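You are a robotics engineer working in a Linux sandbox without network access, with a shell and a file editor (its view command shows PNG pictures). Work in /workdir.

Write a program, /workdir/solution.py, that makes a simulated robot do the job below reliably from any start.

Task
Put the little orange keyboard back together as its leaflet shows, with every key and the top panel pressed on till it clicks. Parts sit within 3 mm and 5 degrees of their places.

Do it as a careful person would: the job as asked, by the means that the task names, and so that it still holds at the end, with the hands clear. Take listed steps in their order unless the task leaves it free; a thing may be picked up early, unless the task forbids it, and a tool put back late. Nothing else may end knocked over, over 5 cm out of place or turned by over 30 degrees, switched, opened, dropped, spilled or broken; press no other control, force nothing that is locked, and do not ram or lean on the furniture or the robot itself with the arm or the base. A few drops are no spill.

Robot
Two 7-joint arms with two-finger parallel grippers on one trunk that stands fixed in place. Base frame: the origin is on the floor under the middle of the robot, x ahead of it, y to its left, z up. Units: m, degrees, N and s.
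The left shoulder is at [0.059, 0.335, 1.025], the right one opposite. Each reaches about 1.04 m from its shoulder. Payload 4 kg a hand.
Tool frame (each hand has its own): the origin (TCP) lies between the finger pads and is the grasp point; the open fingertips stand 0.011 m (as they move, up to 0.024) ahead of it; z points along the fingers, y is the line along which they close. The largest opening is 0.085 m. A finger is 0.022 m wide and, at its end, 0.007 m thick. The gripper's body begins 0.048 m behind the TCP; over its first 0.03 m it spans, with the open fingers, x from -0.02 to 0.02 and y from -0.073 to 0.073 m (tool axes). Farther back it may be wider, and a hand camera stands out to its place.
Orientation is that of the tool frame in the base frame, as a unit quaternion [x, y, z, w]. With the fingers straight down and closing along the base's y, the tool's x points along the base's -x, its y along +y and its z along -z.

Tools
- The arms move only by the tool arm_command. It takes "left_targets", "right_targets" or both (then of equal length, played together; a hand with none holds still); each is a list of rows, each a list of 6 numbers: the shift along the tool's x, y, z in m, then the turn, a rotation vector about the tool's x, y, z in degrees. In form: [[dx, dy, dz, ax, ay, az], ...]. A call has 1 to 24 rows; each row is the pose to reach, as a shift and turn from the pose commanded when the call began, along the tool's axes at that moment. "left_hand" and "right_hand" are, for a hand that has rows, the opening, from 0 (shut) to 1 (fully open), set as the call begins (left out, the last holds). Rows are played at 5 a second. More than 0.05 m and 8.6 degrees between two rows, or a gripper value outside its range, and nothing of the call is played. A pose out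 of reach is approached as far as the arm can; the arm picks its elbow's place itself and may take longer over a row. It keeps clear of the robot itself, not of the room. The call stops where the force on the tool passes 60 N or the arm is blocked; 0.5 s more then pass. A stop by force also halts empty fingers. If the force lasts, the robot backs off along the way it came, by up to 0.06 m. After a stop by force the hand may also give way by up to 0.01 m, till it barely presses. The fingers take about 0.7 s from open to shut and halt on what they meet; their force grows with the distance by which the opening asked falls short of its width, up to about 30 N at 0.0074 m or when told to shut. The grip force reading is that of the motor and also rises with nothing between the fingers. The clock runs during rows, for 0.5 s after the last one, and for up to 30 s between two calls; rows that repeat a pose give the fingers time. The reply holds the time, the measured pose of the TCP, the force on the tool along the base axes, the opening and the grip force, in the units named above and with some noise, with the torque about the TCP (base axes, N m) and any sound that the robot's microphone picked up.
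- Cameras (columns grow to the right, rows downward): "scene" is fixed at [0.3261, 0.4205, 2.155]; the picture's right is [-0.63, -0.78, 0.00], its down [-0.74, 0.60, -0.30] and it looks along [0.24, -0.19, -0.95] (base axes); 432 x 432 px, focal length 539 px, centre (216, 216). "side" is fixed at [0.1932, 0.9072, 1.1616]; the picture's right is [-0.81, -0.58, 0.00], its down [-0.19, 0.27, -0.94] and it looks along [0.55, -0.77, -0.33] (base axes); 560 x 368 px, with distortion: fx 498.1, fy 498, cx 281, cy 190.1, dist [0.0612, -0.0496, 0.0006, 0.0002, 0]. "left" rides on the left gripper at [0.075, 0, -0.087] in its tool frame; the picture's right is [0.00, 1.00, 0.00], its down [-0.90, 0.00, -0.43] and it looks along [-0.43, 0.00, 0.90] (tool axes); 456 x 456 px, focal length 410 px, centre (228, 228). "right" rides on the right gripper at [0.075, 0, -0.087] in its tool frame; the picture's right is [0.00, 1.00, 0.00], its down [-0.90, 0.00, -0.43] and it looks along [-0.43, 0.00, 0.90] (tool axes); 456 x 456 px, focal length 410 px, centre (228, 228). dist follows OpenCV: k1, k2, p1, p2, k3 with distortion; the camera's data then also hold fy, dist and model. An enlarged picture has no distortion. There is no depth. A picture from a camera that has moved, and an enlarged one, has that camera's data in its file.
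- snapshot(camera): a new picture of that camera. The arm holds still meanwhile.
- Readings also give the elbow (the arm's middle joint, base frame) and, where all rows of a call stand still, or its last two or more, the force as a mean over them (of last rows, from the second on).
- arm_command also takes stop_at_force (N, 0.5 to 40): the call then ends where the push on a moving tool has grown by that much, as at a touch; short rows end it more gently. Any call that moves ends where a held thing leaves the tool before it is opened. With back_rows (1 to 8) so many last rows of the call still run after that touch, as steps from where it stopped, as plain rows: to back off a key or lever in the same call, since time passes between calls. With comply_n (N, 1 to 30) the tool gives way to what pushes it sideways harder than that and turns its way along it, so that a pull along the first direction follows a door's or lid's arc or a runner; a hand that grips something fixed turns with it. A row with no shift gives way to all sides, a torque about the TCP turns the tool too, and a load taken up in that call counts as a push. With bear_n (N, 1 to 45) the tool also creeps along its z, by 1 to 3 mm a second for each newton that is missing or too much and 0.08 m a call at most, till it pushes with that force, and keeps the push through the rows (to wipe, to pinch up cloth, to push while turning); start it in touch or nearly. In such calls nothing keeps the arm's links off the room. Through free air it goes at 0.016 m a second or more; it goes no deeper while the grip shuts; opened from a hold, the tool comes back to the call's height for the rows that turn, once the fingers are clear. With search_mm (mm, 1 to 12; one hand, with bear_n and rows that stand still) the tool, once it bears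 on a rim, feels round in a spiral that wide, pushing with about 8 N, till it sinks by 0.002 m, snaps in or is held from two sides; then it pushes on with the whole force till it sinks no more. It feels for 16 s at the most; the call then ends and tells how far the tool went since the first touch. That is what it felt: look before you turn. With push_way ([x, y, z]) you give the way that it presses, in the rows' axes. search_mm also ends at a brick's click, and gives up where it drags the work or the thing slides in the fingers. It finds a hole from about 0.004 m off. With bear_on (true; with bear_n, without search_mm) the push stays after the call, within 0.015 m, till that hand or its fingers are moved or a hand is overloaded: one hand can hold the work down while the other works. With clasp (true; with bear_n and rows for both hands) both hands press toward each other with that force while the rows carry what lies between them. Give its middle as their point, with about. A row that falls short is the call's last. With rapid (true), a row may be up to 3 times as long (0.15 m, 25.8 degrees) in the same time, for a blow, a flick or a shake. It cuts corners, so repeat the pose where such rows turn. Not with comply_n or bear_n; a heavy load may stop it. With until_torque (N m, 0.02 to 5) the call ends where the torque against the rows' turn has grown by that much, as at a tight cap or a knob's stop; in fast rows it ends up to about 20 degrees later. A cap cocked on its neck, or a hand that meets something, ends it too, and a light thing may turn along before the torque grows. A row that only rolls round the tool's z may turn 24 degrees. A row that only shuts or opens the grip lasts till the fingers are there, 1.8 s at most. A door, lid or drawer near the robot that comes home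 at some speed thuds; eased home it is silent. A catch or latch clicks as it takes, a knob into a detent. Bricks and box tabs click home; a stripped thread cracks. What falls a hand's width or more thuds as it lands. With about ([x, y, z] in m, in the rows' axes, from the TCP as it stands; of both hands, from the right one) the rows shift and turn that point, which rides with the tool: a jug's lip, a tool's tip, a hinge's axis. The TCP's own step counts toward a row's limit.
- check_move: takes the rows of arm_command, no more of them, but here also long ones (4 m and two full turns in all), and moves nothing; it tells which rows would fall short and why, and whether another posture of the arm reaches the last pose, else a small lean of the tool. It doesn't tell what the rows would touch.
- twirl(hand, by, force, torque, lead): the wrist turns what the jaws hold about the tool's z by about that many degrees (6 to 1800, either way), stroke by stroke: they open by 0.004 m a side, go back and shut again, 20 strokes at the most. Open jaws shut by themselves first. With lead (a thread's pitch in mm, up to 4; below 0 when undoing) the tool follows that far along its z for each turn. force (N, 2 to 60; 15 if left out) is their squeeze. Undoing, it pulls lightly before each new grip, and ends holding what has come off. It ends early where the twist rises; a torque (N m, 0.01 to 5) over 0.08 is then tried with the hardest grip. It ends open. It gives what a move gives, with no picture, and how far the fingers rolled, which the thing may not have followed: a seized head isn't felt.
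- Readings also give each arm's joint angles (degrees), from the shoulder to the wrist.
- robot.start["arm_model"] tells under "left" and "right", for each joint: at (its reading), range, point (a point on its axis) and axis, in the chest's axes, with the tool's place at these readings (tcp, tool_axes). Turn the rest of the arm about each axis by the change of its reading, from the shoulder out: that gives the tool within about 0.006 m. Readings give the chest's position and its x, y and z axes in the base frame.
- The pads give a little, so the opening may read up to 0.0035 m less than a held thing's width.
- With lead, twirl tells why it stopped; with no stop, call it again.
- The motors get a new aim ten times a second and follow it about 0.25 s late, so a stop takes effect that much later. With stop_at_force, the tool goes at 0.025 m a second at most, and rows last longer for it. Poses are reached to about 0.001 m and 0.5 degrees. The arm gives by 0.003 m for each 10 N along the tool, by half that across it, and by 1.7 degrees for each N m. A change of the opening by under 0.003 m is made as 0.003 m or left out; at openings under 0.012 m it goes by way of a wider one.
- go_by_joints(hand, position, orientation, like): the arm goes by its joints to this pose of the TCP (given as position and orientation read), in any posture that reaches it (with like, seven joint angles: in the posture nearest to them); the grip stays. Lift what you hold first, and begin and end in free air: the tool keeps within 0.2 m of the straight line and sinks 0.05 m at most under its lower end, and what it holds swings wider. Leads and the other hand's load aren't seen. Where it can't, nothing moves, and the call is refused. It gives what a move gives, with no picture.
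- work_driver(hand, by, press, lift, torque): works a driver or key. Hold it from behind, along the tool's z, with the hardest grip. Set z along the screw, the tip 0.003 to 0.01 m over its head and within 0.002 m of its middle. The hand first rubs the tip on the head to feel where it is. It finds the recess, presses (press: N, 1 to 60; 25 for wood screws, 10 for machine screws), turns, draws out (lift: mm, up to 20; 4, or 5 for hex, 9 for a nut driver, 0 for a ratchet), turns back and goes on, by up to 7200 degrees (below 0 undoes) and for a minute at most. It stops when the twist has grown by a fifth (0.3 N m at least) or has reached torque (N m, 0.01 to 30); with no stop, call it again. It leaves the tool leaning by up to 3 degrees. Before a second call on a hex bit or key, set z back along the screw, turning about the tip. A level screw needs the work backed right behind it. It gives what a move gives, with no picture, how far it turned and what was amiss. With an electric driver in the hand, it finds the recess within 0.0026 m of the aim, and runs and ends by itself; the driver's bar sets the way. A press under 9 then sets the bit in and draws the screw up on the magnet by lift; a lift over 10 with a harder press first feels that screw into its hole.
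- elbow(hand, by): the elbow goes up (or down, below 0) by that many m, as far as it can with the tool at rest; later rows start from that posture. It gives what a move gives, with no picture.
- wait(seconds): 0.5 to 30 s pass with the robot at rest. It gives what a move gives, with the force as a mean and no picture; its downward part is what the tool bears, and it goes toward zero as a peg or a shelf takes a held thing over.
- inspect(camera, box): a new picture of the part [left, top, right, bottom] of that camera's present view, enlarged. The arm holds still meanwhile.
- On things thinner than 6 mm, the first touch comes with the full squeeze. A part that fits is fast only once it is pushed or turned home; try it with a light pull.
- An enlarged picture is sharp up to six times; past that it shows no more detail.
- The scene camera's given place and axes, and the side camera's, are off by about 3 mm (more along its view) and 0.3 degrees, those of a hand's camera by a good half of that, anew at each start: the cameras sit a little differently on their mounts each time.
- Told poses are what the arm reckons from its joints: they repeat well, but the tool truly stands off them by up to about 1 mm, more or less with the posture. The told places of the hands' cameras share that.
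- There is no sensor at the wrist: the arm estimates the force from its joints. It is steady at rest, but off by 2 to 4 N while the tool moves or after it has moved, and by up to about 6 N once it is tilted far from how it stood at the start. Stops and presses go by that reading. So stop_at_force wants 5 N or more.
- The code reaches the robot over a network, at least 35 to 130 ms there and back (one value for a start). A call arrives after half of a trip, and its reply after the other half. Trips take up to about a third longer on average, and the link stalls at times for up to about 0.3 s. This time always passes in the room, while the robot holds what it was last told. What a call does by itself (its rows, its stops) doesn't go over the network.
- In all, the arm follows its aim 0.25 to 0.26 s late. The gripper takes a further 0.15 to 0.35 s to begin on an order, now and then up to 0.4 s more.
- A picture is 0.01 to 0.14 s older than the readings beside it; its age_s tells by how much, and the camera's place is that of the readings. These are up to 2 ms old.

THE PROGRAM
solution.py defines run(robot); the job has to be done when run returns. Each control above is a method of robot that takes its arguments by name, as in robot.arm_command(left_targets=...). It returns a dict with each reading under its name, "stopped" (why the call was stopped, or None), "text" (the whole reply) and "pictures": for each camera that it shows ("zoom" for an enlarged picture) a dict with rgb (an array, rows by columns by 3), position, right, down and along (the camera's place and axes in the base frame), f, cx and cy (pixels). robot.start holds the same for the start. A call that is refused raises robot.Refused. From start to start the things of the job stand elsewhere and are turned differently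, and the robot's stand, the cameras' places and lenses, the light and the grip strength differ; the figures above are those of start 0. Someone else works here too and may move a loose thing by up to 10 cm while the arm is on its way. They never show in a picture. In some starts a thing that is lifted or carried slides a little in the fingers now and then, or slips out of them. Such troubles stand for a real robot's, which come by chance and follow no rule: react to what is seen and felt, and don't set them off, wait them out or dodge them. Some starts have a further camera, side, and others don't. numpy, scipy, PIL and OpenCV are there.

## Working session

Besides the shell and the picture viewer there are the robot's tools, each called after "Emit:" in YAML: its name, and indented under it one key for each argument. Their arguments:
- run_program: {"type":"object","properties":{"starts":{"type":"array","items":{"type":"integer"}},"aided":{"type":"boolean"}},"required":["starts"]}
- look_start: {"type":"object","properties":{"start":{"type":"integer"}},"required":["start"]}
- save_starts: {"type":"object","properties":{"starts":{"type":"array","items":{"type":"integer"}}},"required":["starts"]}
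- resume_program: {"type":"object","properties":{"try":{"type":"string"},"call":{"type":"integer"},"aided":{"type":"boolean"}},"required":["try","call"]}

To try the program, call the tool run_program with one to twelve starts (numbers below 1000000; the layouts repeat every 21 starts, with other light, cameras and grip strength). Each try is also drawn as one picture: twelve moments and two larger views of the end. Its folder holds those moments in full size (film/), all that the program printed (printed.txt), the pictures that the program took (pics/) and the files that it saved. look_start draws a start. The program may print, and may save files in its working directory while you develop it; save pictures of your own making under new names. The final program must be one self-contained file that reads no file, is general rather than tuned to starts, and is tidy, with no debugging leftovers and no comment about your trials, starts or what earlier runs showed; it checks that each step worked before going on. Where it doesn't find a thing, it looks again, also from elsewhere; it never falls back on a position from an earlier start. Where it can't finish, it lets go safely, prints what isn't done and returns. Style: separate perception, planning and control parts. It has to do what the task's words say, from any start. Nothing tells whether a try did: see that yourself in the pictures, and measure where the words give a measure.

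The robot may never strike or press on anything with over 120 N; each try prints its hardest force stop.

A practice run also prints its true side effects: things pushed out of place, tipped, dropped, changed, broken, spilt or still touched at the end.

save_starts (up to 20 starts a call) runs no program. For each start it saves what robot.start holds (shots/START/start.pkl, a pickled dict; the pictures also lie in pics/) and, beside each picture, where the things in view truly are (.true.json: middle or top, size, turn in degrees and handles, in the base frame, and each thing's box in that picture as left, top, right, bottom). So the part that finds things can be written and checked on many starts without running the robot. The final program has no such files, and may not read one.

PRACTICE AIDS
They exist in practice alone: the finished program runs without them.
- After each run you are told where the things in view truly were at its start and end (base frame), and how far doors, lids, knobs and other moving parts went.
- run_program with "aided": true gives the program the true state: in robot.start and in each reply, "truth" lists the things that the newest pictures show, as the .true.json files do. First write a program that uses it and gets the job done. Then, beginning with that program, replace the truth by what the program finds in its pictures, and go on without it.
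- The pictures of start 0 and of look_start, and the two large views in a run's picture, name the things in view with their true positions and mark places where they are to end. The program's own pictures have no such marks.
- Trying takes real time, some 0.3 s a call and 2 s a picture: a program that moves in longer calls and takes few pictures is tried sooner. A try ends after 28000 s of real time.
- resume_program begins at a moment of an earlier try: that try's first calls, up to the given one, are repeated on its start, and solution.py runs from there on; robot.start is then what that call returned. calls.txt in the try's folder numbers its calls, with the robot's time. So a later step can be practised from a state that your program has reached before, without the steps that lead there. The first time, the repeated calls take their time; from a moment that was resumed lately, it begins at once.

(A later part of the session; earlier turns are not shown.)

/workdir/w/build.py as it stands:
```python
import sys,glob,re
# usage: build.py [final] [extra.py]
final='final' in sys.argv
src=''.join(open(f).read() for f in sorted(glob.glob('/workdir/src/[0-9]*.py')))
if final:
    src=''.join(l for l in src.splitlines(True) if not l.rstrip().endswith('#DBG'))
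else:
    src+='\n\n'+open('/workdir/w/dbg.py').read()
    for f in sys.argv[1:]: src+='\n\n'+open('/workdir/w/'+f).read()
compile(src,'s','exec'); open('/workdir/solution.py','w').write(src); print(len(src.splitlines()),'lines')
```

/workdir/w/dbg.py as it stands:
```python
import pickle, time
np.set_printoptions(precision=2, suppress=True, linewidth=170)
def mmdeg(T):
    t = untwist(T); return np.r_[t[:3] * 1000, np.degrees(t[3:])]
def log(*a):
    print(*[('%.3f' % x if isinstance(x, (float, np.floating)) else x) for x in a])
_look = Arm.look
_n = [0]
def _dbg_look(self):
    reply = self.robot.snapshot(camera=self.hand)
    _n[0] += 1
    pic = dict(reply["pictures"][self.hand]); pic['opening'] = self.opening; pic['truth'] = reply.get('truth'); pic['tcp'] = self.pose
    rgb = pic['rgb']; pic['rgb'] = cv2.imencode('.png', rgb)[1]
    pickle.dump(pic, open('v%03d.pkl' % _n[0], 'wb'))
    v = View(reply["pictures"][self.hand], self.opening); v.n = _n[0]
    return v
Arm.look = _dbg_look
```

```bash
        if not is_good(self.bench.case.pose, 0) and not self.slide(self.bench.case, is_good, 8 * MM):
            raise Trouble(f"the {kind}'s place is out of reach")

    def choose(self, kind, place):
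        """Plan the taking of a part of this kind, after sliding one within reach if need be."""
        for _ in range(4):
            for wanted in ("case", kind):
                if not any(thing.kind == wanted for thing in self.bench.things):
                    self.search(wanted, np.r_[WORK_MIDDLE, 0])
                if not any(thing.kind == wanted for thing in self.bench.things):
                    raise Trouble(f"no {wanted} is to be seen")
            self.bring_case_within_reach(kind, place)
            goal = self.bench.case.pose @ place
            things = [thing for thing in self.bench.things if thing.kind == kind]
            picks = [pick for pick in (plan_pick(self.bench, thing, place) for thing in things) if pick]
            best = max(picks, default=None, key=lambda pick: pick.merit - 15 * np.linalg.norm((pick.thing.pose - goal)[:2, 3]))
            if best and best.room > ROOM or not things:
                break

            def is_good(pose):
                pick = plan_pick(self.bench, things[0], place, pose, spare=0.02)
                return pick is not None and pick.room > 2 * ROOM

            if kind not in DRAG_SPOTS or not self.slide(things[0], is_good, 0.02):
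                break
        if best is None:
            raise Trouble(f"no {kind} can be taken")
        return best

    # ---- taking a part ----

    def take(self, pick):
        arm, grip, thing = self.arm_for(pick.hand), pick.grip, pick.thing
        log('take', thing.kind, thing.pose[:3, 3] * 1000, yaw_of(thing.pose), pick.hand, 'cost', grip.cost, 'skew', grip.skew, grip.axes[:3, 3] * 1000, 'room', pick.room * 1000)  #DBG
        arm.travel(raised(pick.tool(grounded(thing.pose, arm.table_z)), HOVER), self.travel_level, grip.opening)
        thing = self.look_again(thing)
        tool = pick.tool(grounded(thing.pose, arm.table_z))
        arm.reach(raised(tool, 0.03))
        arrived = arm.move(tool, stop_at_force=8) and (arm.miss(tool) < MM or arm.move(tool, stop_at_force=8))
        view = arm.look()
        seen = fit_pose(view, thing.shape, thing.pose, per_axis(3, 3, 2, 0.4, 0.4, 1), per_axis(3, 3, 0, 0, 0, 1))
        log('   between', view.n, arrived, mmdeg(inverse(tool) @ arm.pose), mmdeg(inverse(thing.pose) @ seen.pose), seen.support)  #DBG
        if not arrived or seen.support < 0.8 * thing.support:
            arm.reach(raised(arm.pose, HOVER))
            self.look_again(thing)
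            raise Trouble(f"the {thing.kind} didn't come between the fingers")
        self.bench.replace(thing)
        arm.set_opening(0)
        self.held = Held(arm.look(), thing.shape, grip)
        if abs(arm.opening - grip.width) > 2.5 * MM or self.held.support < 0.6:
            self.held = None
            arm.set_opening(grip.opening)
            self.search(thing.kind, thing.pose[:3, 3])
            raise Trouble(f"the grip on the {thing.kind} failed")

    # ---- setting it on its pegs ----

    def check_hold(self):
        if abs(self.arm.opening - self.held.grip.width) > 3 * MM:
            raise Trouble(f"the {self.held.shape.kind} left the fingers")

    def carry(self, goal):
        """Lift the held part and bring it over the goal, turning it only once it is under way."""
        arm, level = self.arm, self.arm.table_z + CARRY
        start = raised(arm.pose, level - (arm.pose @ self.held.in_hand)[2, 3])
        end = raised(goal, level - goal[2, 3]) @ inverse(self.held.in_hand)
        arm.move(start, stride=0.02)
        self.check_hold()
        goals = [shift(*(end - start)[:3, 3] / 2) @ start] if abs(yaw_of(end) - yaw_of(start)) > 30 else []
        arm.move(*goals, end, stride=0.03)
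        self.check_hold()

    def sight(self, place, slack):
        """The pose of the held part and that of its place, from one picture."""
        view = self.arm.look()
        part = self.held.see(view)
        if part is None:
            raise Trouble(f"the {self.held.shape.kind} isn't to be seen in the fingers")
        if not self.bench.see_case(view, place, [(part.shape, part.pose)], slack):
            raise Trouble("the case isn't where it was")
        log('   rel', mmdeg(inverse(self.bench.case.pose @ place) @ part.pose))  #DBG
        return part.pose, self.bench.case.pose @ place

    def set_on_pegs(self, place):
        arm, kind = self.arm, self.held.shape.kind
        path = stations(kind)
        self.carry(self.bench.case.pose @ place @ path[0])
        part, goal = self.sight(place, 6)
        for station in path[kind in ("panel", "board"):]:
            arm.move(goal @ station @ inverse(part) @ arm.pose, stop_at_force=8)
            self.check_hold()
            part, goal = self.sight(place, 1)
        arm.set_opening(self.held.grip.width + 4 * MM)
        self.held = None
        arm.reach(raised(arm.pose, 0.03))

    def inspect(self, shape, place):
        """The part at its place, as seen from above."""
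        view = self.look_down(*(self.bench.case.pose @ place)[:2, 3], 0.26)
        if not self.bench.see_case(view, place, [(shape, self.bench.case.pose @ place)], 8):
            raise Trouble("the case isn't where it was")
        return self.bench.see_at_place(view, shape, place)

    def press_home(self, shape, place):
        for spot in press_spots(shape.kind):
            hands = sorted(SHOULDERS, key=lambda hand: self.arms[hand] is not self.arm)
            touch = plan_touch(grounded(self.bench.case.pose, self.arm.table_z) @ place @ spot, 0, hands)
            if touch is None:
                continue
            arm, tool = self.arm_for(touch[0]), touch[1]
            arm.travel(raised(tool, 0.014), self.travel_level - 0.02, 0)
            at_rest = arm.force
            touched = arm.touch_down(0.02)
            log('   touch', touched, (arm.pose - tool)[:3, 3] * 1000)  #DBG
            clicked = touched and arm.press(at_rest)
            log('   pressed', clicked, (arm.pose - tool)[:3, 3] * 1000)  #DBG
            arm.nudge(0.035 * UP, 3)
            if clicked:
                return
        raise Trouble(f"the {shape.kind} didn't click")

    def fit_part(self, kind, place):
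        pick = self.choose(kind, place)
        self.take(pick)
        self.set_on_pegs(pick.place)
        self.inspect(SHAPES[kind], place)
        if kind != "board":
            self.press_home(SHAPES[kind], place)
            self.inspect(SHAPES[kind], place)
        self.bench.seat(SHAPES[kind], place)

    def assemble(self):
        for arm in self.arms.values():
            arm.turn_camera_outward()
        self.survey(SURVEY_SPOTS, lambda: not self.missing())
        while self.to_do:
            for attempt in range(TRIES):
                try:
                    self.fit_part(*self.to_do[0])
                    break
                except Trouble as trouble:
                    log('TROUBLE', trouble)  #DBG
                    if attempt == 2 or self.held:
                        raise
            self.to_do.pop(0)

    def clear_hands(self):
        if self.arm:
            self.arm.park(self.travel_level)
EOF
cat > src/90_run.py <<'EOF'


def run(robot):
    job = Job(robot)
    try:
        job.assemble()
    except Trouble as trouble:
        print(f"Not finished: {trouble}. Still to be put on: {', '.join(kind for kind, _ in job.to_do)}.")
    job.clear_hands()
EOF
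python3 - <<'EOF'
s=open('/workdir/w/dev.py').read()
s=s.replace("for members,pose in items:\n        m=EdgeModel(view,members,pose,others)","for shape,pose in items:\n        m=EdgeModel(view,shape,pose,others)").replace("[(sh,np.eye(4))]","sh")
s=s.replace("v.truth=p['truth']","v.n=f[-7:-4]; v.truth=p['truth']")
s+="def log(*a): print(*[('%.3f' % x if isinstance(x, (float, np.floating)) else x) for x in a])\n"
open('/workdir/w/dev.py','w').write(s)
EOF
cat > w/t5.py <<'EOF'
from dev import *
NM={'keyboard case':'case','contact board':'board','black key':'black key','white key':'end key','top panel':'panel'}
def bench_of(s):
    T=json.load(open(f'/workdir/shots/{s}/pics/000_scene.true.json'))['things']
    b=Bench(); b.table_z=0.74
    for x in T:
        k=NM[x['name']]; b.things.append(Thing(SHAPES[k],flat(*x['centre'][:2],0.74,x['yaw']+(180 if k=='board' else 90))))
    b.ground.distance[:]=0.05; b.ground.distance[:40]=0
    return b
if __name__=='__main__':
  for s in range(20):
    b=bench_of(s); t0=time.time(); out=[s,len(b.things)]
    th=[t for t in b.things if t.kind=='board'][0]; p=plan_pick(b,th,LEAFLET[0][1][0])
    out+=['board',th.pose[:2,3],p and (p.hand,p.grip.skew,p.grip.axes[0,3],round(p.room*1000,1))]
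    b.replace(th); R=[]
    for t in b.things:
        if 'key' in t.kind:
            ps=[plan_pick(b,t,pl) for pl in (LEAFLET[1][1][::4] if t.kind=='black key' else white_places(0,7))]
            R.append(min(p.room if p else -1 for p in ps)*1000)
    out+=['keys',np.sort(R)[:3]]
    b.things=[t for t in b.things if 'key' not in t.kind]; pl=LEAFLET[-1][1][0]
    ok=any(hands_for(g,b.case.pose@pl,'panel') for g in grips('panel')); out+=['case',b.case.pose[0,3],round(yaw_of(b.case.pose)),ok]
    if not ok:
        d=plan_drag(b,b.case,lambda c:any(hands_for(g,c@pl,'panel',0.004) for g in grips('panel')),0.008); out+=[d and d[2][0]*1000]; b.case.pose=shift(*sum(d[2]))@b.case.pose
    th=[t for t in b.things if t.kind=='panel'][0]
    def good(P):
        p=plan_pick(b,th,pl,P,0.02); return p is not None and p.room>2*ROOM
    d=plan_drag(b,th,good,0.02); out+=['panel',plan_pick(b,th,pl) is not None,d and (d[0],(np.array(d[2])[:,:2]*1000).round().tolist())]
    print(*out,'%.1fs'%(time.time()-t0))
EOF
cd w; python3 t5.py | sed 's/np.float64//g'
```

```text
0 16 board [0.87 0.38] ('left', -30, (-0.02), 20.0) keys [3.83 4.1  4.55] case 0.674 5 True panel False ('right', [[-0.0, -20.0], [-100.0, -0.0]]) 0.2s
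1 16 board [0.83 0.37] ('left', -20, (-0.038), (6.7)) keys [4.09 4.8  4.83] case 0.714 1 True panel False ('right', [[-60.0, 40.0]]) 0.2s
2 16 board [0.86 0.37] ('left', -20, (-0.02), (10.3)) keys [4.98 5.81 7.3 ] case 0.698 3 True panel False ('right', [[-120.0, 40.0]]) 0.1s
3 16 board [0.84 0.32] ('left', -25, (-0.02), (9.4)) keys [4.98 6.94 7.38] case 0.7 -2 True panel False ('right', [[-100.0, 20.0]]) 0.1s
4 16 board [0.85 0.33] ('left', 25, (-0.02), (12.0)) keys [3.1  4.52 9.43] case 0.688 3 True panel False ('right', [[-120.0, 0.0]]) 0.2s
5 16 board [0.86 0.25] ('left', 20, (-0.02), (11.3)) keys [2.03 2.03 2.03] case 0.726 -1 False [-24.   0.   0.] panel False ('right', [[-100.0, 60.0]]) 0.3s
6 16 board [0.83 0.37] ('left', -25, (-0.02), (12.2)) keys [4.09 6.29 7.57] case 0.679 -7 True panel False ('right', [[-100.0, 0.0]]) 0.1s
7 16 board [0.83 0.32] ('left', -35, (-0.02), (12.1)) keys [5.11 5.65 5.88] case 0.689 -2 True panel False ('right', [[-100.0, 0.0]]) 0.2s
8 16 board [0.89 0.38] ('left', 30, (-0.02), (11.6)) keys [2.03 2.03 5.51] case 0.735 1 False [-24.   0.   0.] panel False ('right', [[-160.0, 80.0]]) 0.4s
9 16 board [0.85 0.36] ('left', -10, (-0.02), (15.2)) keys [2.03 4.09 4.74] case 0.694 8 True panel False ('right', [[-100.0, 20.0]]) 0.2s
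10 16 board [0.87 0.3 ] ('left', 10, (-0.02), 20.0) keys [3.26 4.09 4.66] case 0.695 -5 True panel False ('right', [[-0.0, -120.0], [-100.0, -0.0]]) 0.2s
11 16 board [0.86 0.32] ('left', 30, (-0.02), (15.7)) keys [2.03 6.75 8.32] case 0.724 -3 False [-16.   0.   0.] panel False ('right', [[-140.0, 0.0]]) 0.3s
12 16 board [0.88 0.35] ('left', -40, (-0.02), (13.9)) keys [2.03 4.29 5.95] case 0.719 -5 True panel False ('right', [[-80.0, 0.0]]) 0.2s
13 16 board [0.85 0.24] ('left', 30, (-0.02), 20.0) keys [2.03 4.09 4.98] case 0.693 -6 True panel False ('right', [[-100.0, 0.0]]) 0.2s
14 16 board [0.84 0.34] ('left', -15, (-0.02), (9.7)) keys [-1.51  3.93  5.67] case 0.7 0 True panel False ('right', [[-100.0, 0.0]]) 0.3s
15 16 board [0.84 0.31] ('left', 20, (-0.02), (7.5)) keys [4.44 4.46 6.14] case 0.669 -11 True panel False ('right', [[-100.0, 0.0]]) 0.1s
16 16 board [0.93 0.35] ('left', -40, (-0.02), 20.0) keys [ 2.03  2.03 10.39] case 0.727 4 True panel False ('right', [[-140.0, 0.0]]) 0.2s
17 16 board [0.86 0.37] ('left', -25, (-0.02), 20.0) keys [3.53 4.09 5.52] case 0.673 4 True panel True ('right', [[-20.0, 0.0]]) 0.1s
18 16 board [0.87 0.3 ] ('left', -40, (-0.02), 20.0) keys [5.19 5.33 5.75] case 0.695 -6 True panel False ('right', [[-140.0, 0.0]]) 0.2s
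19 16 board [0.83 0.37] None keys [3.01 3.05 3.05] case 0.731 -11 True panel False ('right', [[-120.0, 0.0]]) 0.3s
```

```bash
cd /workdir; ls src w | tr '\n' ' '; python3 w/build.py
```

```text
src: 00_head.py 10_shapes.py 20_fit.py 30_detect.py 35_bench.py 40_plan.py 50_control.py 60_job.py 90_run.py  w: _all.py a.png b.png ba.py base.py build.py c.png corr0.pkl dbg.py dev.py e1.py e2.py m2.py man.py mont.py t1.py t2.py t3.py t4.py t5.py tri.py 1385 lines
```

Emit:
run_program:
  starts: [0]

```text
start 0: the program ran to its end; ended at 104 s after 60 calls; force stops 0; side effects: none; picture: runs/013_start0/film.png
truly, at the start (base frame, m): keyboard case middle [0.674, 0.09, 0.764], turned -85.0 degrees; contact board middle [0.873, 0.377, 0.745], turned -93.0 degrees; black key middle [0.733, 0.482, 0.753], turned -92.0 degrees; black key middle [0.751, 0.545, 0.753], turned -128.0 degrees; black key middle [0.645, -0.28, 0.753], turned -74.0 degrees; black key middle [0.827, -0.359, 0.753], turned -74.0 degrees; black key middle [0.682, -0.336, 0.753], turned -107.0 degrees; white key middle [0.702, -0.123, 0.748], turned -87.0 degrees; white key middle [0.673, 0.256, 0.748], turned -87.0 degrees; white key middle [0.67, 0.35, 0.748], turned -95.0 degrees; white key middle [0.681, 0.41, 0.748], turned -96.0 degrees; white key middle [0.705, -0.073, 0.748], turned -91.0 degrees; white key middle [0.713, -0.223, 0.748], turned -95.0 degrees; white key middle [0.697, -0.175, 0.748], turned -91.0 degrees; white key middle [0.715, 0.303, 0.748], turned -89.0 degrees; top panel middle [0.843, -0.116, 0.749], turned -87.0 degrees
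truly, at the end (base frame, m): keyboard case middle [0.674, 0.09, 0.764], turned -85.0 degrees; contact board middle [0.883, 0.374, 0.745], turned -124.0 degrees; black key middle [0.733, 0.482, 0.753], turned -92.0 degrees; black key middle [0.751, 0.545, 0.753], turned -128.0 degrees; black key middle [0.645, -0.28, 0.753], turned -74.0 degrees; black key middle [0.827, -0.359, 0.753], turned -74.0 degrees; black key middle [0.682, -0.336, 0.753], turned -107.0 degrees; white key middle [0.702, -0.123, 0.748], turned -87.0 degrees; white key middle [0.673, 0.256, 0.748], turned -87.0 degrees; white key middle [0.67, 0.35, 0.748], turned -95.0 degrees; white key middle [0.681, 0.41, 0.748], turned -96.0 degrees; white key middle [0.705, -0.073, 0.748], turned -91.0 degrees; white key middle [0.713, -0.223, 0.748], turned -95.0 degrees; white key middle [0.697, -0.175, 0.748], turned -91.0 degrees; white key middle [0.715, 0.303, 0.748], turned -89.0 degrees; top panel middle [0.843, -0.116, 0.749], turned -87.0 degrees
survey 1 0.740 0.080 ['board', 'black key', 'black key', 'black key', 'black key', 'black key', 'C key', 'C key', 'D key', 'D key', 'D key', 'E key', 'E key', 'end key', 'panel']
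survey 2 0.740 0.280 ['black key', 'black key', 'black key', 'black key', 'black key', 'C key', 'C key', 'D key', 'D key', 'D key', 'E key', 'E key', 'panel']
survey 3 0.740 0.480 ['black key', 'black key', 'black key', 'black key', 'black key', 'C key', 'C key', 'D key', 'D key', 'D key', 'E key', 'E key', 'panel']
survey 4 0.740 -0.120 ['black key', 'black key', 'black key', 'black key', 'black key']
survey 5 0.740 -0.320 []
      ! 52.500  stopped in row 3 (left hand): the force on the tool changed by as much as was asked; the commanded pose now li []
table left 739.867 738.442 [0.6  0.3  0.77]
take board [875.77 377.3  739.77] 86.903 left cost 1.500 skew -30 [-20.    0.    3.2] room 20.000
   again 6 board ('board', array([ 0.14,  2.59, -1.46, -0.  , -0.1 ,  0.04]), np.float64(0.76))
   between 7 True [-0.21 -0.09 -0.71  0.13 -0.2  -0.23] [-0.53 -0.14  0.19 -0.01  0.1  -0.02] 0.746
   gripped 8 [ 0.09  0.09 -0.81  0.03 -0.17 -1.03] 0.553
survey 9 0.843 0.378 []
TROUBLE the grip on the board failed
take board [885.38 374.39 737.26] 56.280 left cost 0.000 skew 0 [-20.    0.    3.2] room 20.000
   again 10 board ('board', array([-0.58,  3.09, -0.49, -0.01,  0.04,  0.1 ]), np.float64(0.81))
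   between 11 True [ 0.54  0.02  0.33 -0.17  0.01  0.51] [-0.76 -0.3   1.56 -0.01  0.04 -0.15] 0.775
   gripped 12 [-0.53  0.4   0.43  0.03 -0.26 -0.15] 0.583
survey 13 0.852 0.376 []
TROUBLE the grip on the board failed
take board [884.65 374.97 737.64] 55.789 left cost 0.000 skew 0 [-20.    0.    3.2] room 20.000
   again 14 board ('board', array([-1.14,  1.43, -0.09, -0.01,  0.05,  0.03]), np.float64(0.83))
   between 15 True [ 0.53  0.64 -1.23  0.03  0.15  0.04] [ 0.12  0.74  0.86  0.   -0.03 -0.06] 0.759
   gripped 16 [ 0.3   0.53 -0.6   0.   -0.18  0.41] 0.577
survey 17 0.853 0.375 []
TROUBLE the grip on the board failed
Not finished: the grip on the board failed. Still to be put on: board, black key, black key, black key, black key, black key, C key, C key, D key, D key, D key, E key, E key, end key, panel.
```

```bash
cd /workdir; ls; ls src w runs; wc -l src/*; cat src/00_head.py src/10_shapes.py
```

```text
pics
runs
shots
solution.py
src
start0
w
runs:
002_start0
003_start0
004_start0
005_start0
006_start0
007_start0
008_start0
009_start16
010_start0
010_start1
010_start2
010_start3
010_start5
010_start7
011_start1
012_start1
013_start0

src:
00_head.py
10_shapes.py
20_fit.py
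30_detect.py
35_bench.py
40_plan.py
50_control.py
60_job.py
90_run.py

w:
_all.py
a.png
b.png
ba.py
base.py
build.py
c.png
corr0.pkl
dbg.py
dev.py
e1.py
e2.py
m2.py
man.py
mont.py
t1.py
t2.py
t3.py
t4.py
t5.py
tri.py
   78 src/00_head.py
  190 src/10_shapes.py
  172 src/20_fit.py
  150 src/30_detect.py
  128 src/35_bench.py
  227 src/40_plan.py
  140 src/50_control.py
  272 src/60_job.py
    9 src/90_run.py
 1366 total
"""Put the little keyboard together in the order of its leaflet.

The parts are found and measured with the hand cameras by fitting edge models to the pictures.
Each one is set on its pegs while the camera sees both part and case, and is then pressed home.

Parts of this file: geometry, the shapes of the things, perception, planning, control, the job.
Lengths are in metres and angles in degrees, except where a name or a comment says mm.
"""
import copy
import functools
import itertools

import cv2
import numpy as np
from scipy.spatial import ConvexHull
from scipy.spatial.transform import Rotation

MM = 0.001
WORK_MIDDLE = np.array([0.75, 0.08])     # about the middle of the table in front of the robot
USUAL_TABLE_HEIGHTS = (0.74, 0.72, 0.76, 0.70, 0.78, 0.68, 0.80)


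# ======================================================================================
# Geometry
# ======================================================================================

def turn(axis, degrees):
    """A turn about one axis, as a 4 x 4 pose."""
    pose = np.eye(4)
    pose[:3, :3] = Rotation.from_euler(axis, degrees, degrees=True).as_matrix()
    return pose


def shift(x=0.0, y=0.0, z=0.0):
    pose = np.eye(4)
    pose[:3, 3] = x, y, z
    return pose


def twist(step):
    """The pose for a shift and a rotation vector in radians."""
    pose = shift(*step[:3])
    pose[:3, :3] = Rotation.from_rotvec(step[3:]).as_matrix()
    return pose


def untwist(pose):
    return np.r_[pose[:3, 3], Rotation.from_matrix(pose[:3, :3]).as_rotvec()]


def inverse(pose):
    result = np.eye(4)
    result[:3, :3] = pose[:3, :3].T
    result[:3, 3] = -pose[:3, :3].T @ pose[:3, 3]
    return result


def apply(pose, points):
    return np.asarray(points, float) @ pose[:3, :3].T + pose[:3, 3]


def flat(x, y, z, yaw):
    return shift(x, y, z) @ turn("z", yaw)


def yaw_of(pose):
    return float(np.degrees(np.arctan2(pose[1, 0], pose[0, 0])))


def wrap(degrees):
    return (degrees + 180.0) % 360.0 - 180.0


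def blend(start, end, share):
    """The pose a share of the way from start to end."""
    return start @ twist(untwist(inverse(start) @ end) * share)



# ======================================================================================
# The shapes of the things, in mm. Own axes: x to the keyboard's back, y to its left, z up,
# with the origin under the middle.
# ======================================================================================

def rectangle(x0, x1, y0, y1, z):
    return [(x0, y0, z), (x1, y0, z), (x1, y1, z), (x0, y1, z)]


def block(x0, x1, y0, y1, z0, z1):
    return rectangle(x0, x1, y0, y1, z0) + rectangle(x0, x1, y0, y1, z1)


def circle(x, y, z, radius, corners=8):
    angles = np.arange(corners) * 2 * np.pi / corners
    reach = radius * (1 + 1 / np.cos(np.pi / corners)) / 2
    return [(x + reach * np.cos(a), y + reach * np.sin(a), z) for a in angles]


def loop(points):
    return list(zip(points, points[1:] + points[:1]))


class Shape:
    """Convex solids, which hide what is behind them, and the edges that show in a picture.

    patches are the outlines of what shows from above in the thing's own colour.
    """

    def __init__(self, kind, solids, edges, colour, patches, spacing):
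        self.kind, self.colour = kind, colour
        self.patches = [np.array(patch, float) * MM for patch in patches]
        self.solids = [np.array(solid, float) * MM for solid in solids]
        self.faces = [np.unique(ConvexHull(solid).equations.round(7), axis=0) for solid in self.solids]
        points, tangents, numbers = [], [], []
        for number, (start, end) in enumerate(np.array(edges, float).reshape(-1, 2, 3)):
            length = np.linalg.norm(end - start)
            count = max(1, int(round(length / spacing)), min(4, int(length / 2.5)))
            margin = min(1.2 / length, 0.25)
            for share in margin + (np.arange(count) + 0.5) / count * (1 - 2 * margin):
                points.append((start + share * (end - start)) * MM)
                tangents.append((end - start) / length)
                numbers.append(number)
        self.points, self.tangents, self.numbers = np.array(points), np.array(tangents), np.array(numbers)

    @property
    def low(self):
        return np.vstack(self.solids).min(0)

    @property
    def high(self):
        return np.vstack(self.solids).max(0)

    def corners(self, pose):
        return apply(pose, block(*np.stack([self.low, self.high], axis=1).ravel()))

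    def moved(self, pose):
        shape = copy.copy(self)
        shape.solids = [apply(pose, solid) for solid in self.solids]
        shape.patches = [apply(pose, patch) for patch in self.patches]
        shape.faces = [faces @ inverse(pose) for faces in self.faces]
        shape.points, shape.tangents = apply(pose, self.points), self.tangents @ pose[:3, :3].T
        return shape

    def joined(self, part):
        shape = copy.copy(self)
        shape.solids, shape.faces = self.solids + part.solids, self.faces + part.faces
        shape.points, shape.tangents = np.vstack([self.points, part.points]), np.vstack([self.tangents, part.tangents])
        shape.numbers = np.r_[self.numbers, part.numbers + self.numbers.max() + 1]
        return shape


KEY_PITCH = 23.6
WHITE_Y = [(3.5 - n) * KEY_PITCH for n in range(8)]
BLACK_Y = [(3.0 - n) * KEY_PITCH for n in (0, 1, 3, 4, 5)]
BED_Z = 20.0        # the keys sit on this level of the case
PEG_Z = 29.5        # the tops of their pegs
DECK_Z = 37.0       # the top panel sits on this level


def white_key(kind, left_notch, right_notch):
    half, narrow, shoulder = 11.1, 5.2, -25.0
    left, right = (narrow if left_notch else half), (-narrow if right_notch else -half)
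    plan = [(-70, -half)] + [(shoulder, -half), (shoulder, right)] * right_notch + [(70, right), (70, left)]
    plan += [(shoulder, left), (shoulder, half)] * left_notch + [(-70, half)]
    top = [(x, y, 16) for x, y in plan]
    solids = [block(-70, shoulder, -half, half, 0, 16), block(-70, 70, right, left, 0, 16)]
    return Shape(kind, solids, loop(top), "white", [top], spacing=2.0)


def black_key():
    top, waist = rectangle(-41.6, 25.9, -4.2, 4.2, 25.9), rectangle(-46.6, 25.9, -5.4, 5.4, 15.2)
    body, tail = block(-46.6, 46.6, -5.4, 5.4, 0.7, 15.2), block(25.9, 46.6, -5.4, 5.4, 0.7, 16)
    edges = loop(top) + loop(tail[4:])[:3] + loop(body[:4]) + loop(waist)[:1] + loop(waist)[2:]
    return Shape("black key", [body, tail, top + waist], edges, "black", [body[4:]], spacing=2.5)


def contact_board():
    """Its x runs along it; it is the same from both ends."""
    domes = [circle(x, 0, 6, 4.5) + circle(x, 0, 11, 2.8) for x in np.arange(-6, 7) * 13.9]
    plate, strip = block(-92, 92, -16, 16, 0, 1.6), block(-90.3, 90.3, -6.4, 6.4, 0, 6)
    edges = loop(plate[4:]) + loop(strip[4:])
    for side in (-1, 1):
        edges += loop(circle(70 * side, 11.3 * side, 1.6, 2.6))
    for dome in domes:
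        edges += loop(dome[8:])
    return Shape("board", [plate, strip] + domes, edges, "grey", [strip[4:]], spacing=4.0)


def top_panel():
    buttons = [block(-3.9, 15.9, y - 10.7, y + 10.7, 16.5, 18) for y in (-23.2, -51.2, -79.2)]
    body = block(-27.8, 27.8, -110, 110, 1.3, 16.5)
    edges = loop(body[4:]) + loop(body[:4])
    for button in buttons:
        edges += loop(button[4:])
    return Shape("panel", [body] + buttons, edges, "orange", [body[4:]], spacing=4.0)


def keyboard_case():
    inner, outer, kink = 96.5, 110.0, 35.0
    solids = [block(-92.5, 92.5, -outer, outer, 0, 9), block(56.5, 92.5, -inner, inner, 0, DECK_Z),
              block(29.5, 56.5, -inner, inner, 0, BED_Z), block(-82.5, -19, -inner, inner, 0, BED_Z),
              block(-92.5, -87.5, -inner, inner, 0, BED_Z)]
    across = [(92.5, DECK_Z), (56.5, DECK_Z), (56.5, BED_Z), (29.5, BED_Z), (29.5, 9), (-19, BED_Z),
              (-72, BED_Z), (-80.5, BED_Z), (-92.5, BED_Z), (-92.5, 0)]
    edges = [((x, -inner, z), (x, inner, z)) for x, z in across]
    profile = [(-92.5, 23), (kink, DECK_Z), (92.5, DECK_Z)]
    for side in (-1, 1):
        walls = (side * inner, side * outer)
        solids.append([(x, y, z) for x, z in profile + [(92.5, 0), (-92.5, 0)] for y in walls])
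        for y in walls:
            line = [(x, y, z) for x, z in profile]
            edges += zip(line, line[1:])
        edges += [((x0, walls[0], BED_Z), (x1, walls[0], BED_Z)) for x0, x1 in ((-82.5, -19), (29.5, 56.5))]
        post = circle(74.5, side * 80, DECK_Z, 4) + circle(74.5, side * 80, 47, 2.65)
        solids.append(post)
        edges += loop(post[:8]) + loop(post[8:])
    pegs = [(-63.5, y) for y in WHITE_Y] + [(-26.5, y) for y in BLACK_Y] + [(43.5, y) for y in WHITE_Y + BLACK_Y]
    for x, y in pegs:
        tip = rectangle(x - 2, x + 2, y - 0.8, y + 0.8, PEG_Z)
        solids.append(block(x - 3, x + 3, y - 2, y + 2, BED_Z, 26.5) + tip)
        edges += loop(tip) + loop(rectangle(x - 3, x + 3, y - 2, y + 2, 26.5))
    frame = [rectangle(56.5, 92.5, -outer, outer, 32), rectangle(-92.5, -87, -outer, outer, 32)]
    frame += [rectangle(-92.5, 92.5, side * inner, side * outer, 32) for side in (-1, 1)]
    return Shape("case", solids, edges, "orange", frame, spacing=5.0)


SHAPES = {shape.kind: shape for shape in (
    keyboard_case(), top_panel(), white_key("C key", False, True), white_key("D key", True, True),
    white_key("E key", True, False), white_key("end key", False, False), contact_board(), black_key())}
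WHITE_KEYS = ("C key", "D key", "E key", "end key")


def white_places(*numbers):
    return [flat(-15.5 * MM, WHITE_Y[n] * MM, BED_Z * MM, 0) for n in numbers]


# The steps of the leaflet: a kind of part, and its places in the case.
LEAFLET = [
    ("board", [flat(5.2 * MM, 0, 9 * MM, 90)]),
    ("black key", [flat(8 * MM, y * MM, BED_Z * MM, 0) for y in BLACK_Y]),
    ("C key", white_places(0, 3)),
    ("D key", white_places(1, 4, 5)),
    ("E key", white_places(2, 6)),
    ("end key", white_places(7)),
    ("panel", [flat(64.5 * MM, 0, DECK_Z * MM, 0)]),
]

PAD_HALF = 0.011        # half a finger's width
PAD_THICK = 0.007
WIDEST = 0.085
WRIST_BACK = 0.3095     # from the TCP back to the wrist
CAMERA_MOUNT = shift(0.075, 0, -0.087) @ turn("y", -25.42) @ turn("z", 90)


def fingertip(opening):
    """How far the fingertips stand ahead of the TCP; they swing on links."""
    return np.sqrt(0.057 ** 2 - ((opening - 0.011) / 2) ** 2) - 0.0328


def finger_solids(opening):
    """The fingers and their links in the tool frame, as the corners of convex solids."""
    tip, inner = fingertip(opening), opening / 2
    one = [block(-PAD_HALF, PAD_HALF, inner, inner + PAD_THICK, tip - 0.038, tip),
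           block(-0.008, 0.008, inner + 0.006, inner + 0.014, tip - 0.045, tip - 0.0065),
           rectangle(-0.014, 0.014, inner + 0.002, inner + 0.042, tip - 0.042)
           + rectangle(-0.02, 0.02, 0.008, 0.07, -0.06)]
    return [np.array(solid) * (1, side, 1) for solid in one for side in (-1, 1)]
```

```bash
cd /workdir; cat src/20_fit.py src/30_detect.py
```

```text
# ======================================================================================
# Perception
# ======================================================================================

class View:
    """A picture of a hand camera, with the camera's pose and the pixels that the fingers hide."""

    def __init__(self, picture, opening):
        self.rgb = picture["rgb"].astype(np.float32)
        self.f = float(picture["f"])
        self.centre = np.array([picture["cx"], picture["cy"]]) - 0.5
        if picture.get("dist") is not None:
            lens = np.array([[self.f, 0, self.centre[0]], [0, picture["fy"], self.centre[1]], [0, 0, 1]])
            square = lens.copy()
            square[1, 1] = self.f
            self.rgb = cv2.undistort(self.rgb, lens, np.array(picture["dist"], float), None, square)
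        axes = np.stack([picture["right"], picture["down"], picture["along"]], axis=1)
        self.pose = shift(*picture["position"])
        self.pose[:3, :3] = Rotation.from_matrix(axes).as_matrix()
        self.tool = self.pose @ inverse(CAMERA_MOUNT)
        self.smooth = cv2.GaussianBlur(self.rgb, (0, 0), 0.6)
        hidden = np.zeros(self.rgb.shape[:2], np.uint8)
        for solid in finger_solids(opening):
            pixels = self.project(apply(self.tool, solid))
            cv2.fillConvexPoly(hidden, cv2.convexHull(pixels.round().astype(np.int32)), 1)
        margin = 2 * int(self.f * 0.022) + 1
        self.free = 1 - cv2.dilate(hidden, cv2.getStructuringElement(cv2.MORPH_ELLIPSE, (margin, margin)))

    def project(self, points):
        local = apply(inverse(self.pose), points)
        return self.centre + self.f * local[..., :2] / np.maximum(local[..., 2:], 1e-3)

    def on_level(self, pixels, z):
        """Where the rays through these pixels meet a level plane."""
        slopes = (np.asarray(pixels, float) - self.centre) / self.f
        rays = np.concatenate([slopes, np.ones_like(slopes[..., :1])], axis=-1) @ self.pose[:3, :3].T
        return self.pose[:3, 3] + rays * (z - self.pose[2, 3]) / np.minimum(rays[..., 2:], -1e-3)

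    def shows(self, pixels, border=3):
        height, width = self.free.shape
        x, y = np.moveaxis(np.round(pixels).astype(int), -1, 0)
        inside = (x >= border) & (y >= border) & (x < width - border) & (y < height - border)
        return inside & (self.free[y.clip(0, height - 1), x.clip(0, width - 1)] > 0)


def sample(image, pixels):
    pixels = pixels.astype(np.float32)
    return cv2.remap(image, pixels[..., 0], pixels[..., 1], cv2.INTER_LINEAR, borderMode=cv2.BORDER_REPLICATE)


def hidden_by(points, eye, bodies):
    """Which of the points lie behind one of the bodies, given as (shape, pose), seen from the eye."""
    hidden = np.zeros(len(points), bool)
    for shape, pose in bodies:
        ends, start = apply(inverse(pose), points), apply(inverse(pose), eye)
        for faces in shape.faces:
            at_eye = faces[:, :3] @ start + faces[:, 3] + 0.1 * MM
            at_end = ends @ faces[:, :3].T + faces[:, 3] + 0.1 * MM
            share = at_eye / np.where(at_eye == at_end, 1e-12, at_eye - at_end)
            enters = np.where((at_eye > 0) & (at_end <= 0), share, 0).max(1)
            leaves = np.where((at_eye <= 0) & (at_end > 0), share, 1).min(1)
            hidden |= (enters < leaves) & ~((at_eye > 0) & (at_end > 0)).any(1)
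    return hidden


class EdgeModel:
    """Points on the edges of a shape, as far as a view shows them; others are bodies that may hide them."""

    STEP = 0.5      # pixels between the samples across an edge

    def __init__(self, view, shape, pose, others=()):
        self.view = view
        keep = view.shows(view.project(apply(pose, shape.points)))
        self.share_in_view = keep.mean()
        keep[keep] = ~hidden_by(apply(pose, shape.points[keep]), view.pose[:3, 3], [(shape, pose), *others])
        self.points, self.tangents, self.numbers = shape.points[keep], shape.tangents[keep], shape.numbers[keep]

    def lay(self, pose):
        """The points' pixels, the edges' directions there, and how a twist moves them crosswise."""
        view = self.view
        pixels = view.project(apply(pose, self.points))
        along = view.project(apply(pose, self.points + 1e-4 * self.tangents)) - pixels
        along /= np.linalg.norm(along, axis=1, keepdims=True) + 1e-12
        across = np.stack([-along[:, 1], along[:, 0]], axis=1)
        to_camera = inverse(view.pose) @ pose
        local = apply(to_camera, self.points)
        slope = np.column_stack([across, -(across * local[:, :2]).sum(1) / local[:, 2]]) * view.f / local[:, 2:]
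        slope = slope @ to_camera[:3, :3]
        return pixels, along, across, np.hstack([slope, np.cross(self.points, slope)])

    def contrast(self, pixels, along, across, reach):
        """The colour change per pixel, relative to the brightness, on a line across each point."""
        offsets = np.arange(-reach - self.STEP, reach + 1.5 * self.STEP, self.STEP)
        line = pixels[:, None] + offsets[None, :, None] * across[:, None]
        colours = sum(sample(self.view.smooth, line + side * along[:, None]) for side in (-1.5, 0, 1.5)) / 3
        change = np.linalg.norm(colours[:, 2:] - colours[:, :-2], axis=2) / (2 * self.STEP)
        return change / (colours[:, 1:-1].mean(2) + 60), offsets[1:-1]

    def search(self, pose, spans):
        """The best pose on a grid of twists; spans gives the half range of each of the six."""
        pixels, along, across, slopes = self.lay(pose)
        effect = np.sqrt((slopes ** 2).max(0)) * spans
        counts = np.ceil(effect / 1.5)
        while np.prod(2 * counts + 1) > 30000:
            counts = np.ceil(counts * 0.85 - 0.01)
        grid = np.array(list(itertools.product(*(np.linspace(-s, s, 2 * int(c) + 1) for s, c in zip(spans, counts)))))
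        reach = int(min(effect.sum(), 80)) + 2
        contrast, _ = self.contrast(pixels, along, across, reach)
        strength = cv2.GaussianBlur((contrast / (contrast + 0.08)).astype(np.float32), (9, 1), 1.5)
        weights = np.bincount(self.numbers)[self.numbers] ** -0.3
        scores = np.zeros(len(grid))
        for row, slope, weight in zip(strength, slopes, weights):
            scores += weight * row[((grid @ slope + reach) / self.STEP).round().astype(int).clip(0, len(row) - 1)]
        return pose @ twist(grid[scores.argmax()])

    def measure(self, pose, reach):
        """How far from each point the picture's edge lies, how clear it is, and the slopes of that."""
        pixels, along, across, slopes = self.lay(pose)
        contrast, offsets = self.contrast(pixels, along, across, reach + 1)
        middle = contrast[:, 1:-1]
        peaks = (middle >= contrast[:, :-2]) & (middle > contrast[:, 2:])
        best = (peaks * np.sqrt(middle) * np.exp(-0.5 * (offsets[1:-1] / reach) ** 2)).argmax(1)
        rows = np.arange(len(best))
        before, top, after = (contrast[rows, best + n] for n in range(3))
        fine = 0.5 * (after - before) / np.maximum(2 * top - before - after, 1e-6)
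        clear = peaks[rows, best] * np.clip((top - 0.02) / 0.06, 0, 1)
        return offsets[best + 1] + self.STEP * fine.clip(-1, 1), clear, slopes


class Thing:
    """A shape at a pose, with the share of its visible edges that the picture bore out."""

    def __init__(self, shape, pose, support=0.0, share_in_view=0.0):
        self.shape, self.kind, self.pose = shape, shape.kind, pose
        self.support, self.share_in_view = support, share_in_view

    def covers(self, point):
        local = apply(inverse(self.pose), point)[:2]
        return bool(np.all((local > self.shape.low[:2]) & (local < self.shape.high[:2])))


def per_axis(x, y, z, roll, pitch, yaw):
    """Six tolerances, given in mm and degrees, as a twist."""
    return np.r_[np.array([x, y, z]) * MM, np.radians([roll, pitch, yaw])]


def fit_pose(view, shape, guess, spread, spans=None, others=(), axes=np.eye(4)):
    """Fit the edges of a shape to a view, and give the thing that was seen.

    spread tells how far the pose is likely to be from the guess and spans how far to search,
    both along the axes, which are given in the thing's own; others are bodies that may hide it.
    """
    about_axes = shape.moved(inverse(axes))
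    pose = guess = guess @ axes
    model = EdgeModel(view, about_axes, pose, others)
    if spans is not None and len(model.points) >= 12:
        pose = model.search(pose, spans)
        model = EdgeModel(view, about_axes, pose, others)
    if len(model.points) < 12:
        return Thing(shape, guess @ inverse(axes))
    stiffness = np.diag(1 / spread ** 2)
    for reach in (3.0, 2.5, 2.0, 1.5, 1.5, 1.2, 1.2):
        offsets, clear, slopes = model.measure(pose, reach)
        weights = clear / (1 + (offsets / (0.4 * reach)) ** 2) / 1.2 ** 2
        normal = slopes.T @ (slopes * weights[:, None]) + stiffness
        pull = slopes.T @ (weights * offsets) - stiffness @ untwist(inverse(guess) @ pose)
        pose = pose @ twist(np.linalg.solve(normal, pull))
    offsets, clear, _ = model.measure(pose, 1.5)
    weights = np.bincount(model.numbers)[model.numbers] ** -0.6
    support = np.average(np.minimum(2 * clear, 1) * (np.abs(offsets) < 1.2), weights=weights)
    return Thing(shape, pose @ inverse(axes), support, model.share_in_view)


def colour_masks(view, table_z):
    """The pixels of each colour of thing, and of the bare table, judged against the table's own colour."""
    rows, columns = np.indices(view.free.shape)
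    ground = view.on_level(np.stack([columns, rows], axis=-1), table_z)
    rgb = cv2.GaussianBlur(view.rgb, (0, 0), 0.9) + 4
    greenish = (view.free > 0) & (rgb[..., 1] > np.maximum(rgb[..., 0], rgb[..., 2]) * 0.97)
    near = np.linalg.norm(ground[..., :2] - WORK_MIDDLE, axis=-1) < 0.6
    mat = np.median(rgb[greenish & near] if (greenish & near).sum() > 500 else rgb.reshape(-1, 3), axis=0)
    level = np.log(rgb / mat)
    red, blue, light = level[..., 0] - level[..., 1], level[..., 2] - level[..., 1], level.mean(2)
    bare = ((red < 0.07) & (blue > -0.15) & (np.abs(light + 0.2) < 0.65) & (view.free > 0)).astype(np.float32)
    light -= cv2.GaussianBlur(light * bare, (0, 0), 18) / (cv2.GaussianBlur(bare, (0, 0), 18) + 0.02)
    orange = (red > 0.45) & (blue < -0.1)
    white = (light > 0.33) & ~orange
    green = (red + blue < -0.22) & (red < -0.1) & (light > -0.9)
    black = ((light < -0.6) | (red > 0.09)) & ~orange & ~green & (light < 0.55)
    return {"orange": orange, "white": white, "black": black, "grey": white | black,
            "bare": ~(orange | white | green | black)}


class Plan:
    """A view laid out flat on a level, as a map whose rows run along x and columns along y."""

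    CELL = 2 * MM

    def __init__(self, view, z):
        middle = view.on_level(view.centre, z)[:2]
        corners = view.on_level(view.centre * [[0, 0], [0, 2], [2, 0], [2, 2]], z)[:, :2]
        corners = corners.clip(middle - 0.45, middle + 0.45)
        self.origin = corners.min(0)
        cells = np.moveaxis(np.indices((np.ptp(corners, axis=0) / self.CELL).astype(int)), 0, -1)
        self.pixels = view.project(np.dstack([self.origin + cells * self.CELL, np.full(cells.shape[:2], z)]))
        self.seen = view.shows(self.pixels)

    def lay_out(self, mask):
        return sample(mask.astype(np.float32), self.pixels) * self.seen

    def fill(self, outline):
        mask = np.zeros(self.seen.shape, np.uint8)
        corners = (np.asarray(outline)[:, :2] - self.origin)[:, ::-1] / self.CELL
        return cv2.fillPoly(mask, [(corners * 16).round().astype(np.int32)], 1, shift=4) > 0


@functools.lru_cache(maxsize=None)
def stencil(shape, yaw):
    """Weights that add up to 1 on the shape's colour patches and take off for that colour around them."""
    radius = int(max(np.linalg.norm(patch[:, :2], axis=1).max() for patch in shape.patches) / Plan.CELL) + 5
    fine = np.zeros((4 * (2 * radius + 1),) * 2, np.uint8)
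    for patch in shape.patches:
        corners = apply(turn("z", yaw), patch)[:, 1::-1] / Plan.CELL * 4 + len(fine) / 2 - 0.5
        cv2.fillPoly(fine, [corners.round().astype(np.int32)], 1)
    rim = cv2.dilate(fine, cv2.getStructuringElement(cv2.MORPH_ELLIPSE, (29, 29))) - fine
    weights = fine / fine.sum() - 0.7 * rim / rim.sum()
    return 16 * cv2.resize(weights.astype(np.float32), None, fx=0.25, fy=0.25, interpolation=cv2.INTER_AREA)


def proposals(view, mask, shape, table_z, most=30):
    """Poses on the table at which the mask looks like the shape from above, the best first."""
    plan = Plan(view, table_z + shape.patches[0][0, 2])
    laid = plan.lay_out(mask)
    if laid.sum() < 50:
        return
    yaws = np.arange(-90, 90, 4)
    scores = np.array([cv2.filter2D(laid, -1, stencil(shape, yaw), borderType=cv2.BORDER_CONSTANT) for yaw in yaws])
    best, best_yaw = scores.max(0), yaws[scores.argmax(0)]
    for _ in range(most):
        cell = np.unravel_index(best.argmax(), best.shape)
        if best[cell] < 0.36:
            return
        pose = flat(*(plan.origin + np.array(cell) * plan.CELL), table_z, best_yaw[cell])
        best[plan.fill(apply(pose, rectangle(-0.04, 0.04, -0.011, 0.011, 0)))] = 0
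        yield pose


ON_TABLE = per_axis(10, 10, 2, 0.25, 0.25, 5)


def brightness_step(view, shape, pose):
    """The share of a white key's outline at which the picture is clearly brighter inside than outside."""
    model = EdgeModel(view, shape, pose)
    if len(model.points) == 0:
        return 0.0
    pixels, _, outward, _ = model.lay(pose)
    inside, outside = (sample(view.smooth, pixels[None] + side * outward).mean(2) + 20 for side in (-1.5, 1.5))
    return np.mean(np.minimum(np.log(inside / outside) / 0.3, 1))


def identify(view, shapes, guess, spans):
    """The thing of one of these shapes, lying either way round near the guess, that fits the view best."""
    things = []
    for shape in shapes:
        for about in (0, 180)[:1 if shape.kind in ("board", "end key") else 2]:
            thing = fit_pose(view, shape, guess @ turn("z", about), ON_TABLE, spans)
            if shape.colour == "white":
                thing.support = (thing.support + 2 * brightness_step(view, shape, thing.pose)) / 3
            things.append(thing)
    return max(things, key=lambda thing: thing.support)


def silhouette(view, shape, pose, margin=2):
    mask = np.zeros(view.free.shape, np.uint8)
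    cv2.fillConvexPoly(mask, cv2.convexHull(view.project(shape.corners(pose)).round().astype(np.int32)), 1)
    return cv2.dilate(mask, np.ones((2 * margin + 1,) * 2, np.uint8)) > 0


def colour_share(view, mask, shape, pose):
    """How much of the shape's colour patches, as far as they are in view, the mask covers."""
    patches = np.zeros(view.free.shape, np.uint8)
    for patch in shape.patches:
        cv2.fillPoly(patches, [view.project(apply(pose, patch)).round().astype(np.int32)], 1)
    return (patches & view.free & mask).sum() / max((patches & view.free).sum(), 1)


def free_sides(view, bare, shape, pose, margin):
    """How many of the shape's four sides show bare table beside them."""
    low, high = shape.low - margin, shape.high + margin
    count = 0
    for start, end in loop(rectangle(low[0], high[0], low[1], high[1], 0)):
        line = np.linspace(start, end, 14)[2:-2]
        pixels = view.project(apply(pose, [line, line + (0, 0, shape.high[2])]))
        count += (view.shows(pixels, 1) & (sample(bare.astype(np.float32), pixels) > 0.5)).any(0).mean() > 0.45
    return count


def detect(view, table_z, families, known=()):
    """The things that lie on the table in this view, apart from the known ones.

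    families are lists of shapes that look alike.
    """
    masks = colour_masks(view, table_z)
    explained = np.zeros(view.free.shape, bool)
    for thing in known:
        explained |= silhouette(view, thing.shape, thing.pose)
    found = []
    for shapes in families:
        mask = masks[shapes[0].colour]
        spans = per_axis(24 if shapes[0].colour == "orange" else 14, 8, 0, 0, 0, 4)
        for guess in proposals(view, mask & ~explained, shapes[0], table_z):
            if (any(thing.covers(guess[:3, 3]) for thing in [*known, *found])
                    or free_sides(view, masks["bare"], shapes[0], guess, 9 * MM) < 2):
                continue
            thing = identify(view, shapes, guess, spans)
            sides = free_sides(view, masks["bare"], thing.shape, thing.pose, 5 * MM)
            if (thing.support * thing.share_in_view > {4: 0.68, 3: 0.82, 2: 0.9}.get(sides, 1)
                    and colour_share(view, mask & ~explained, thing.shape, thing.pose) > 0.55):
                found.append(thing)
                explained |= silhouette(view, thing.shape, thing.pose)
    return found
```

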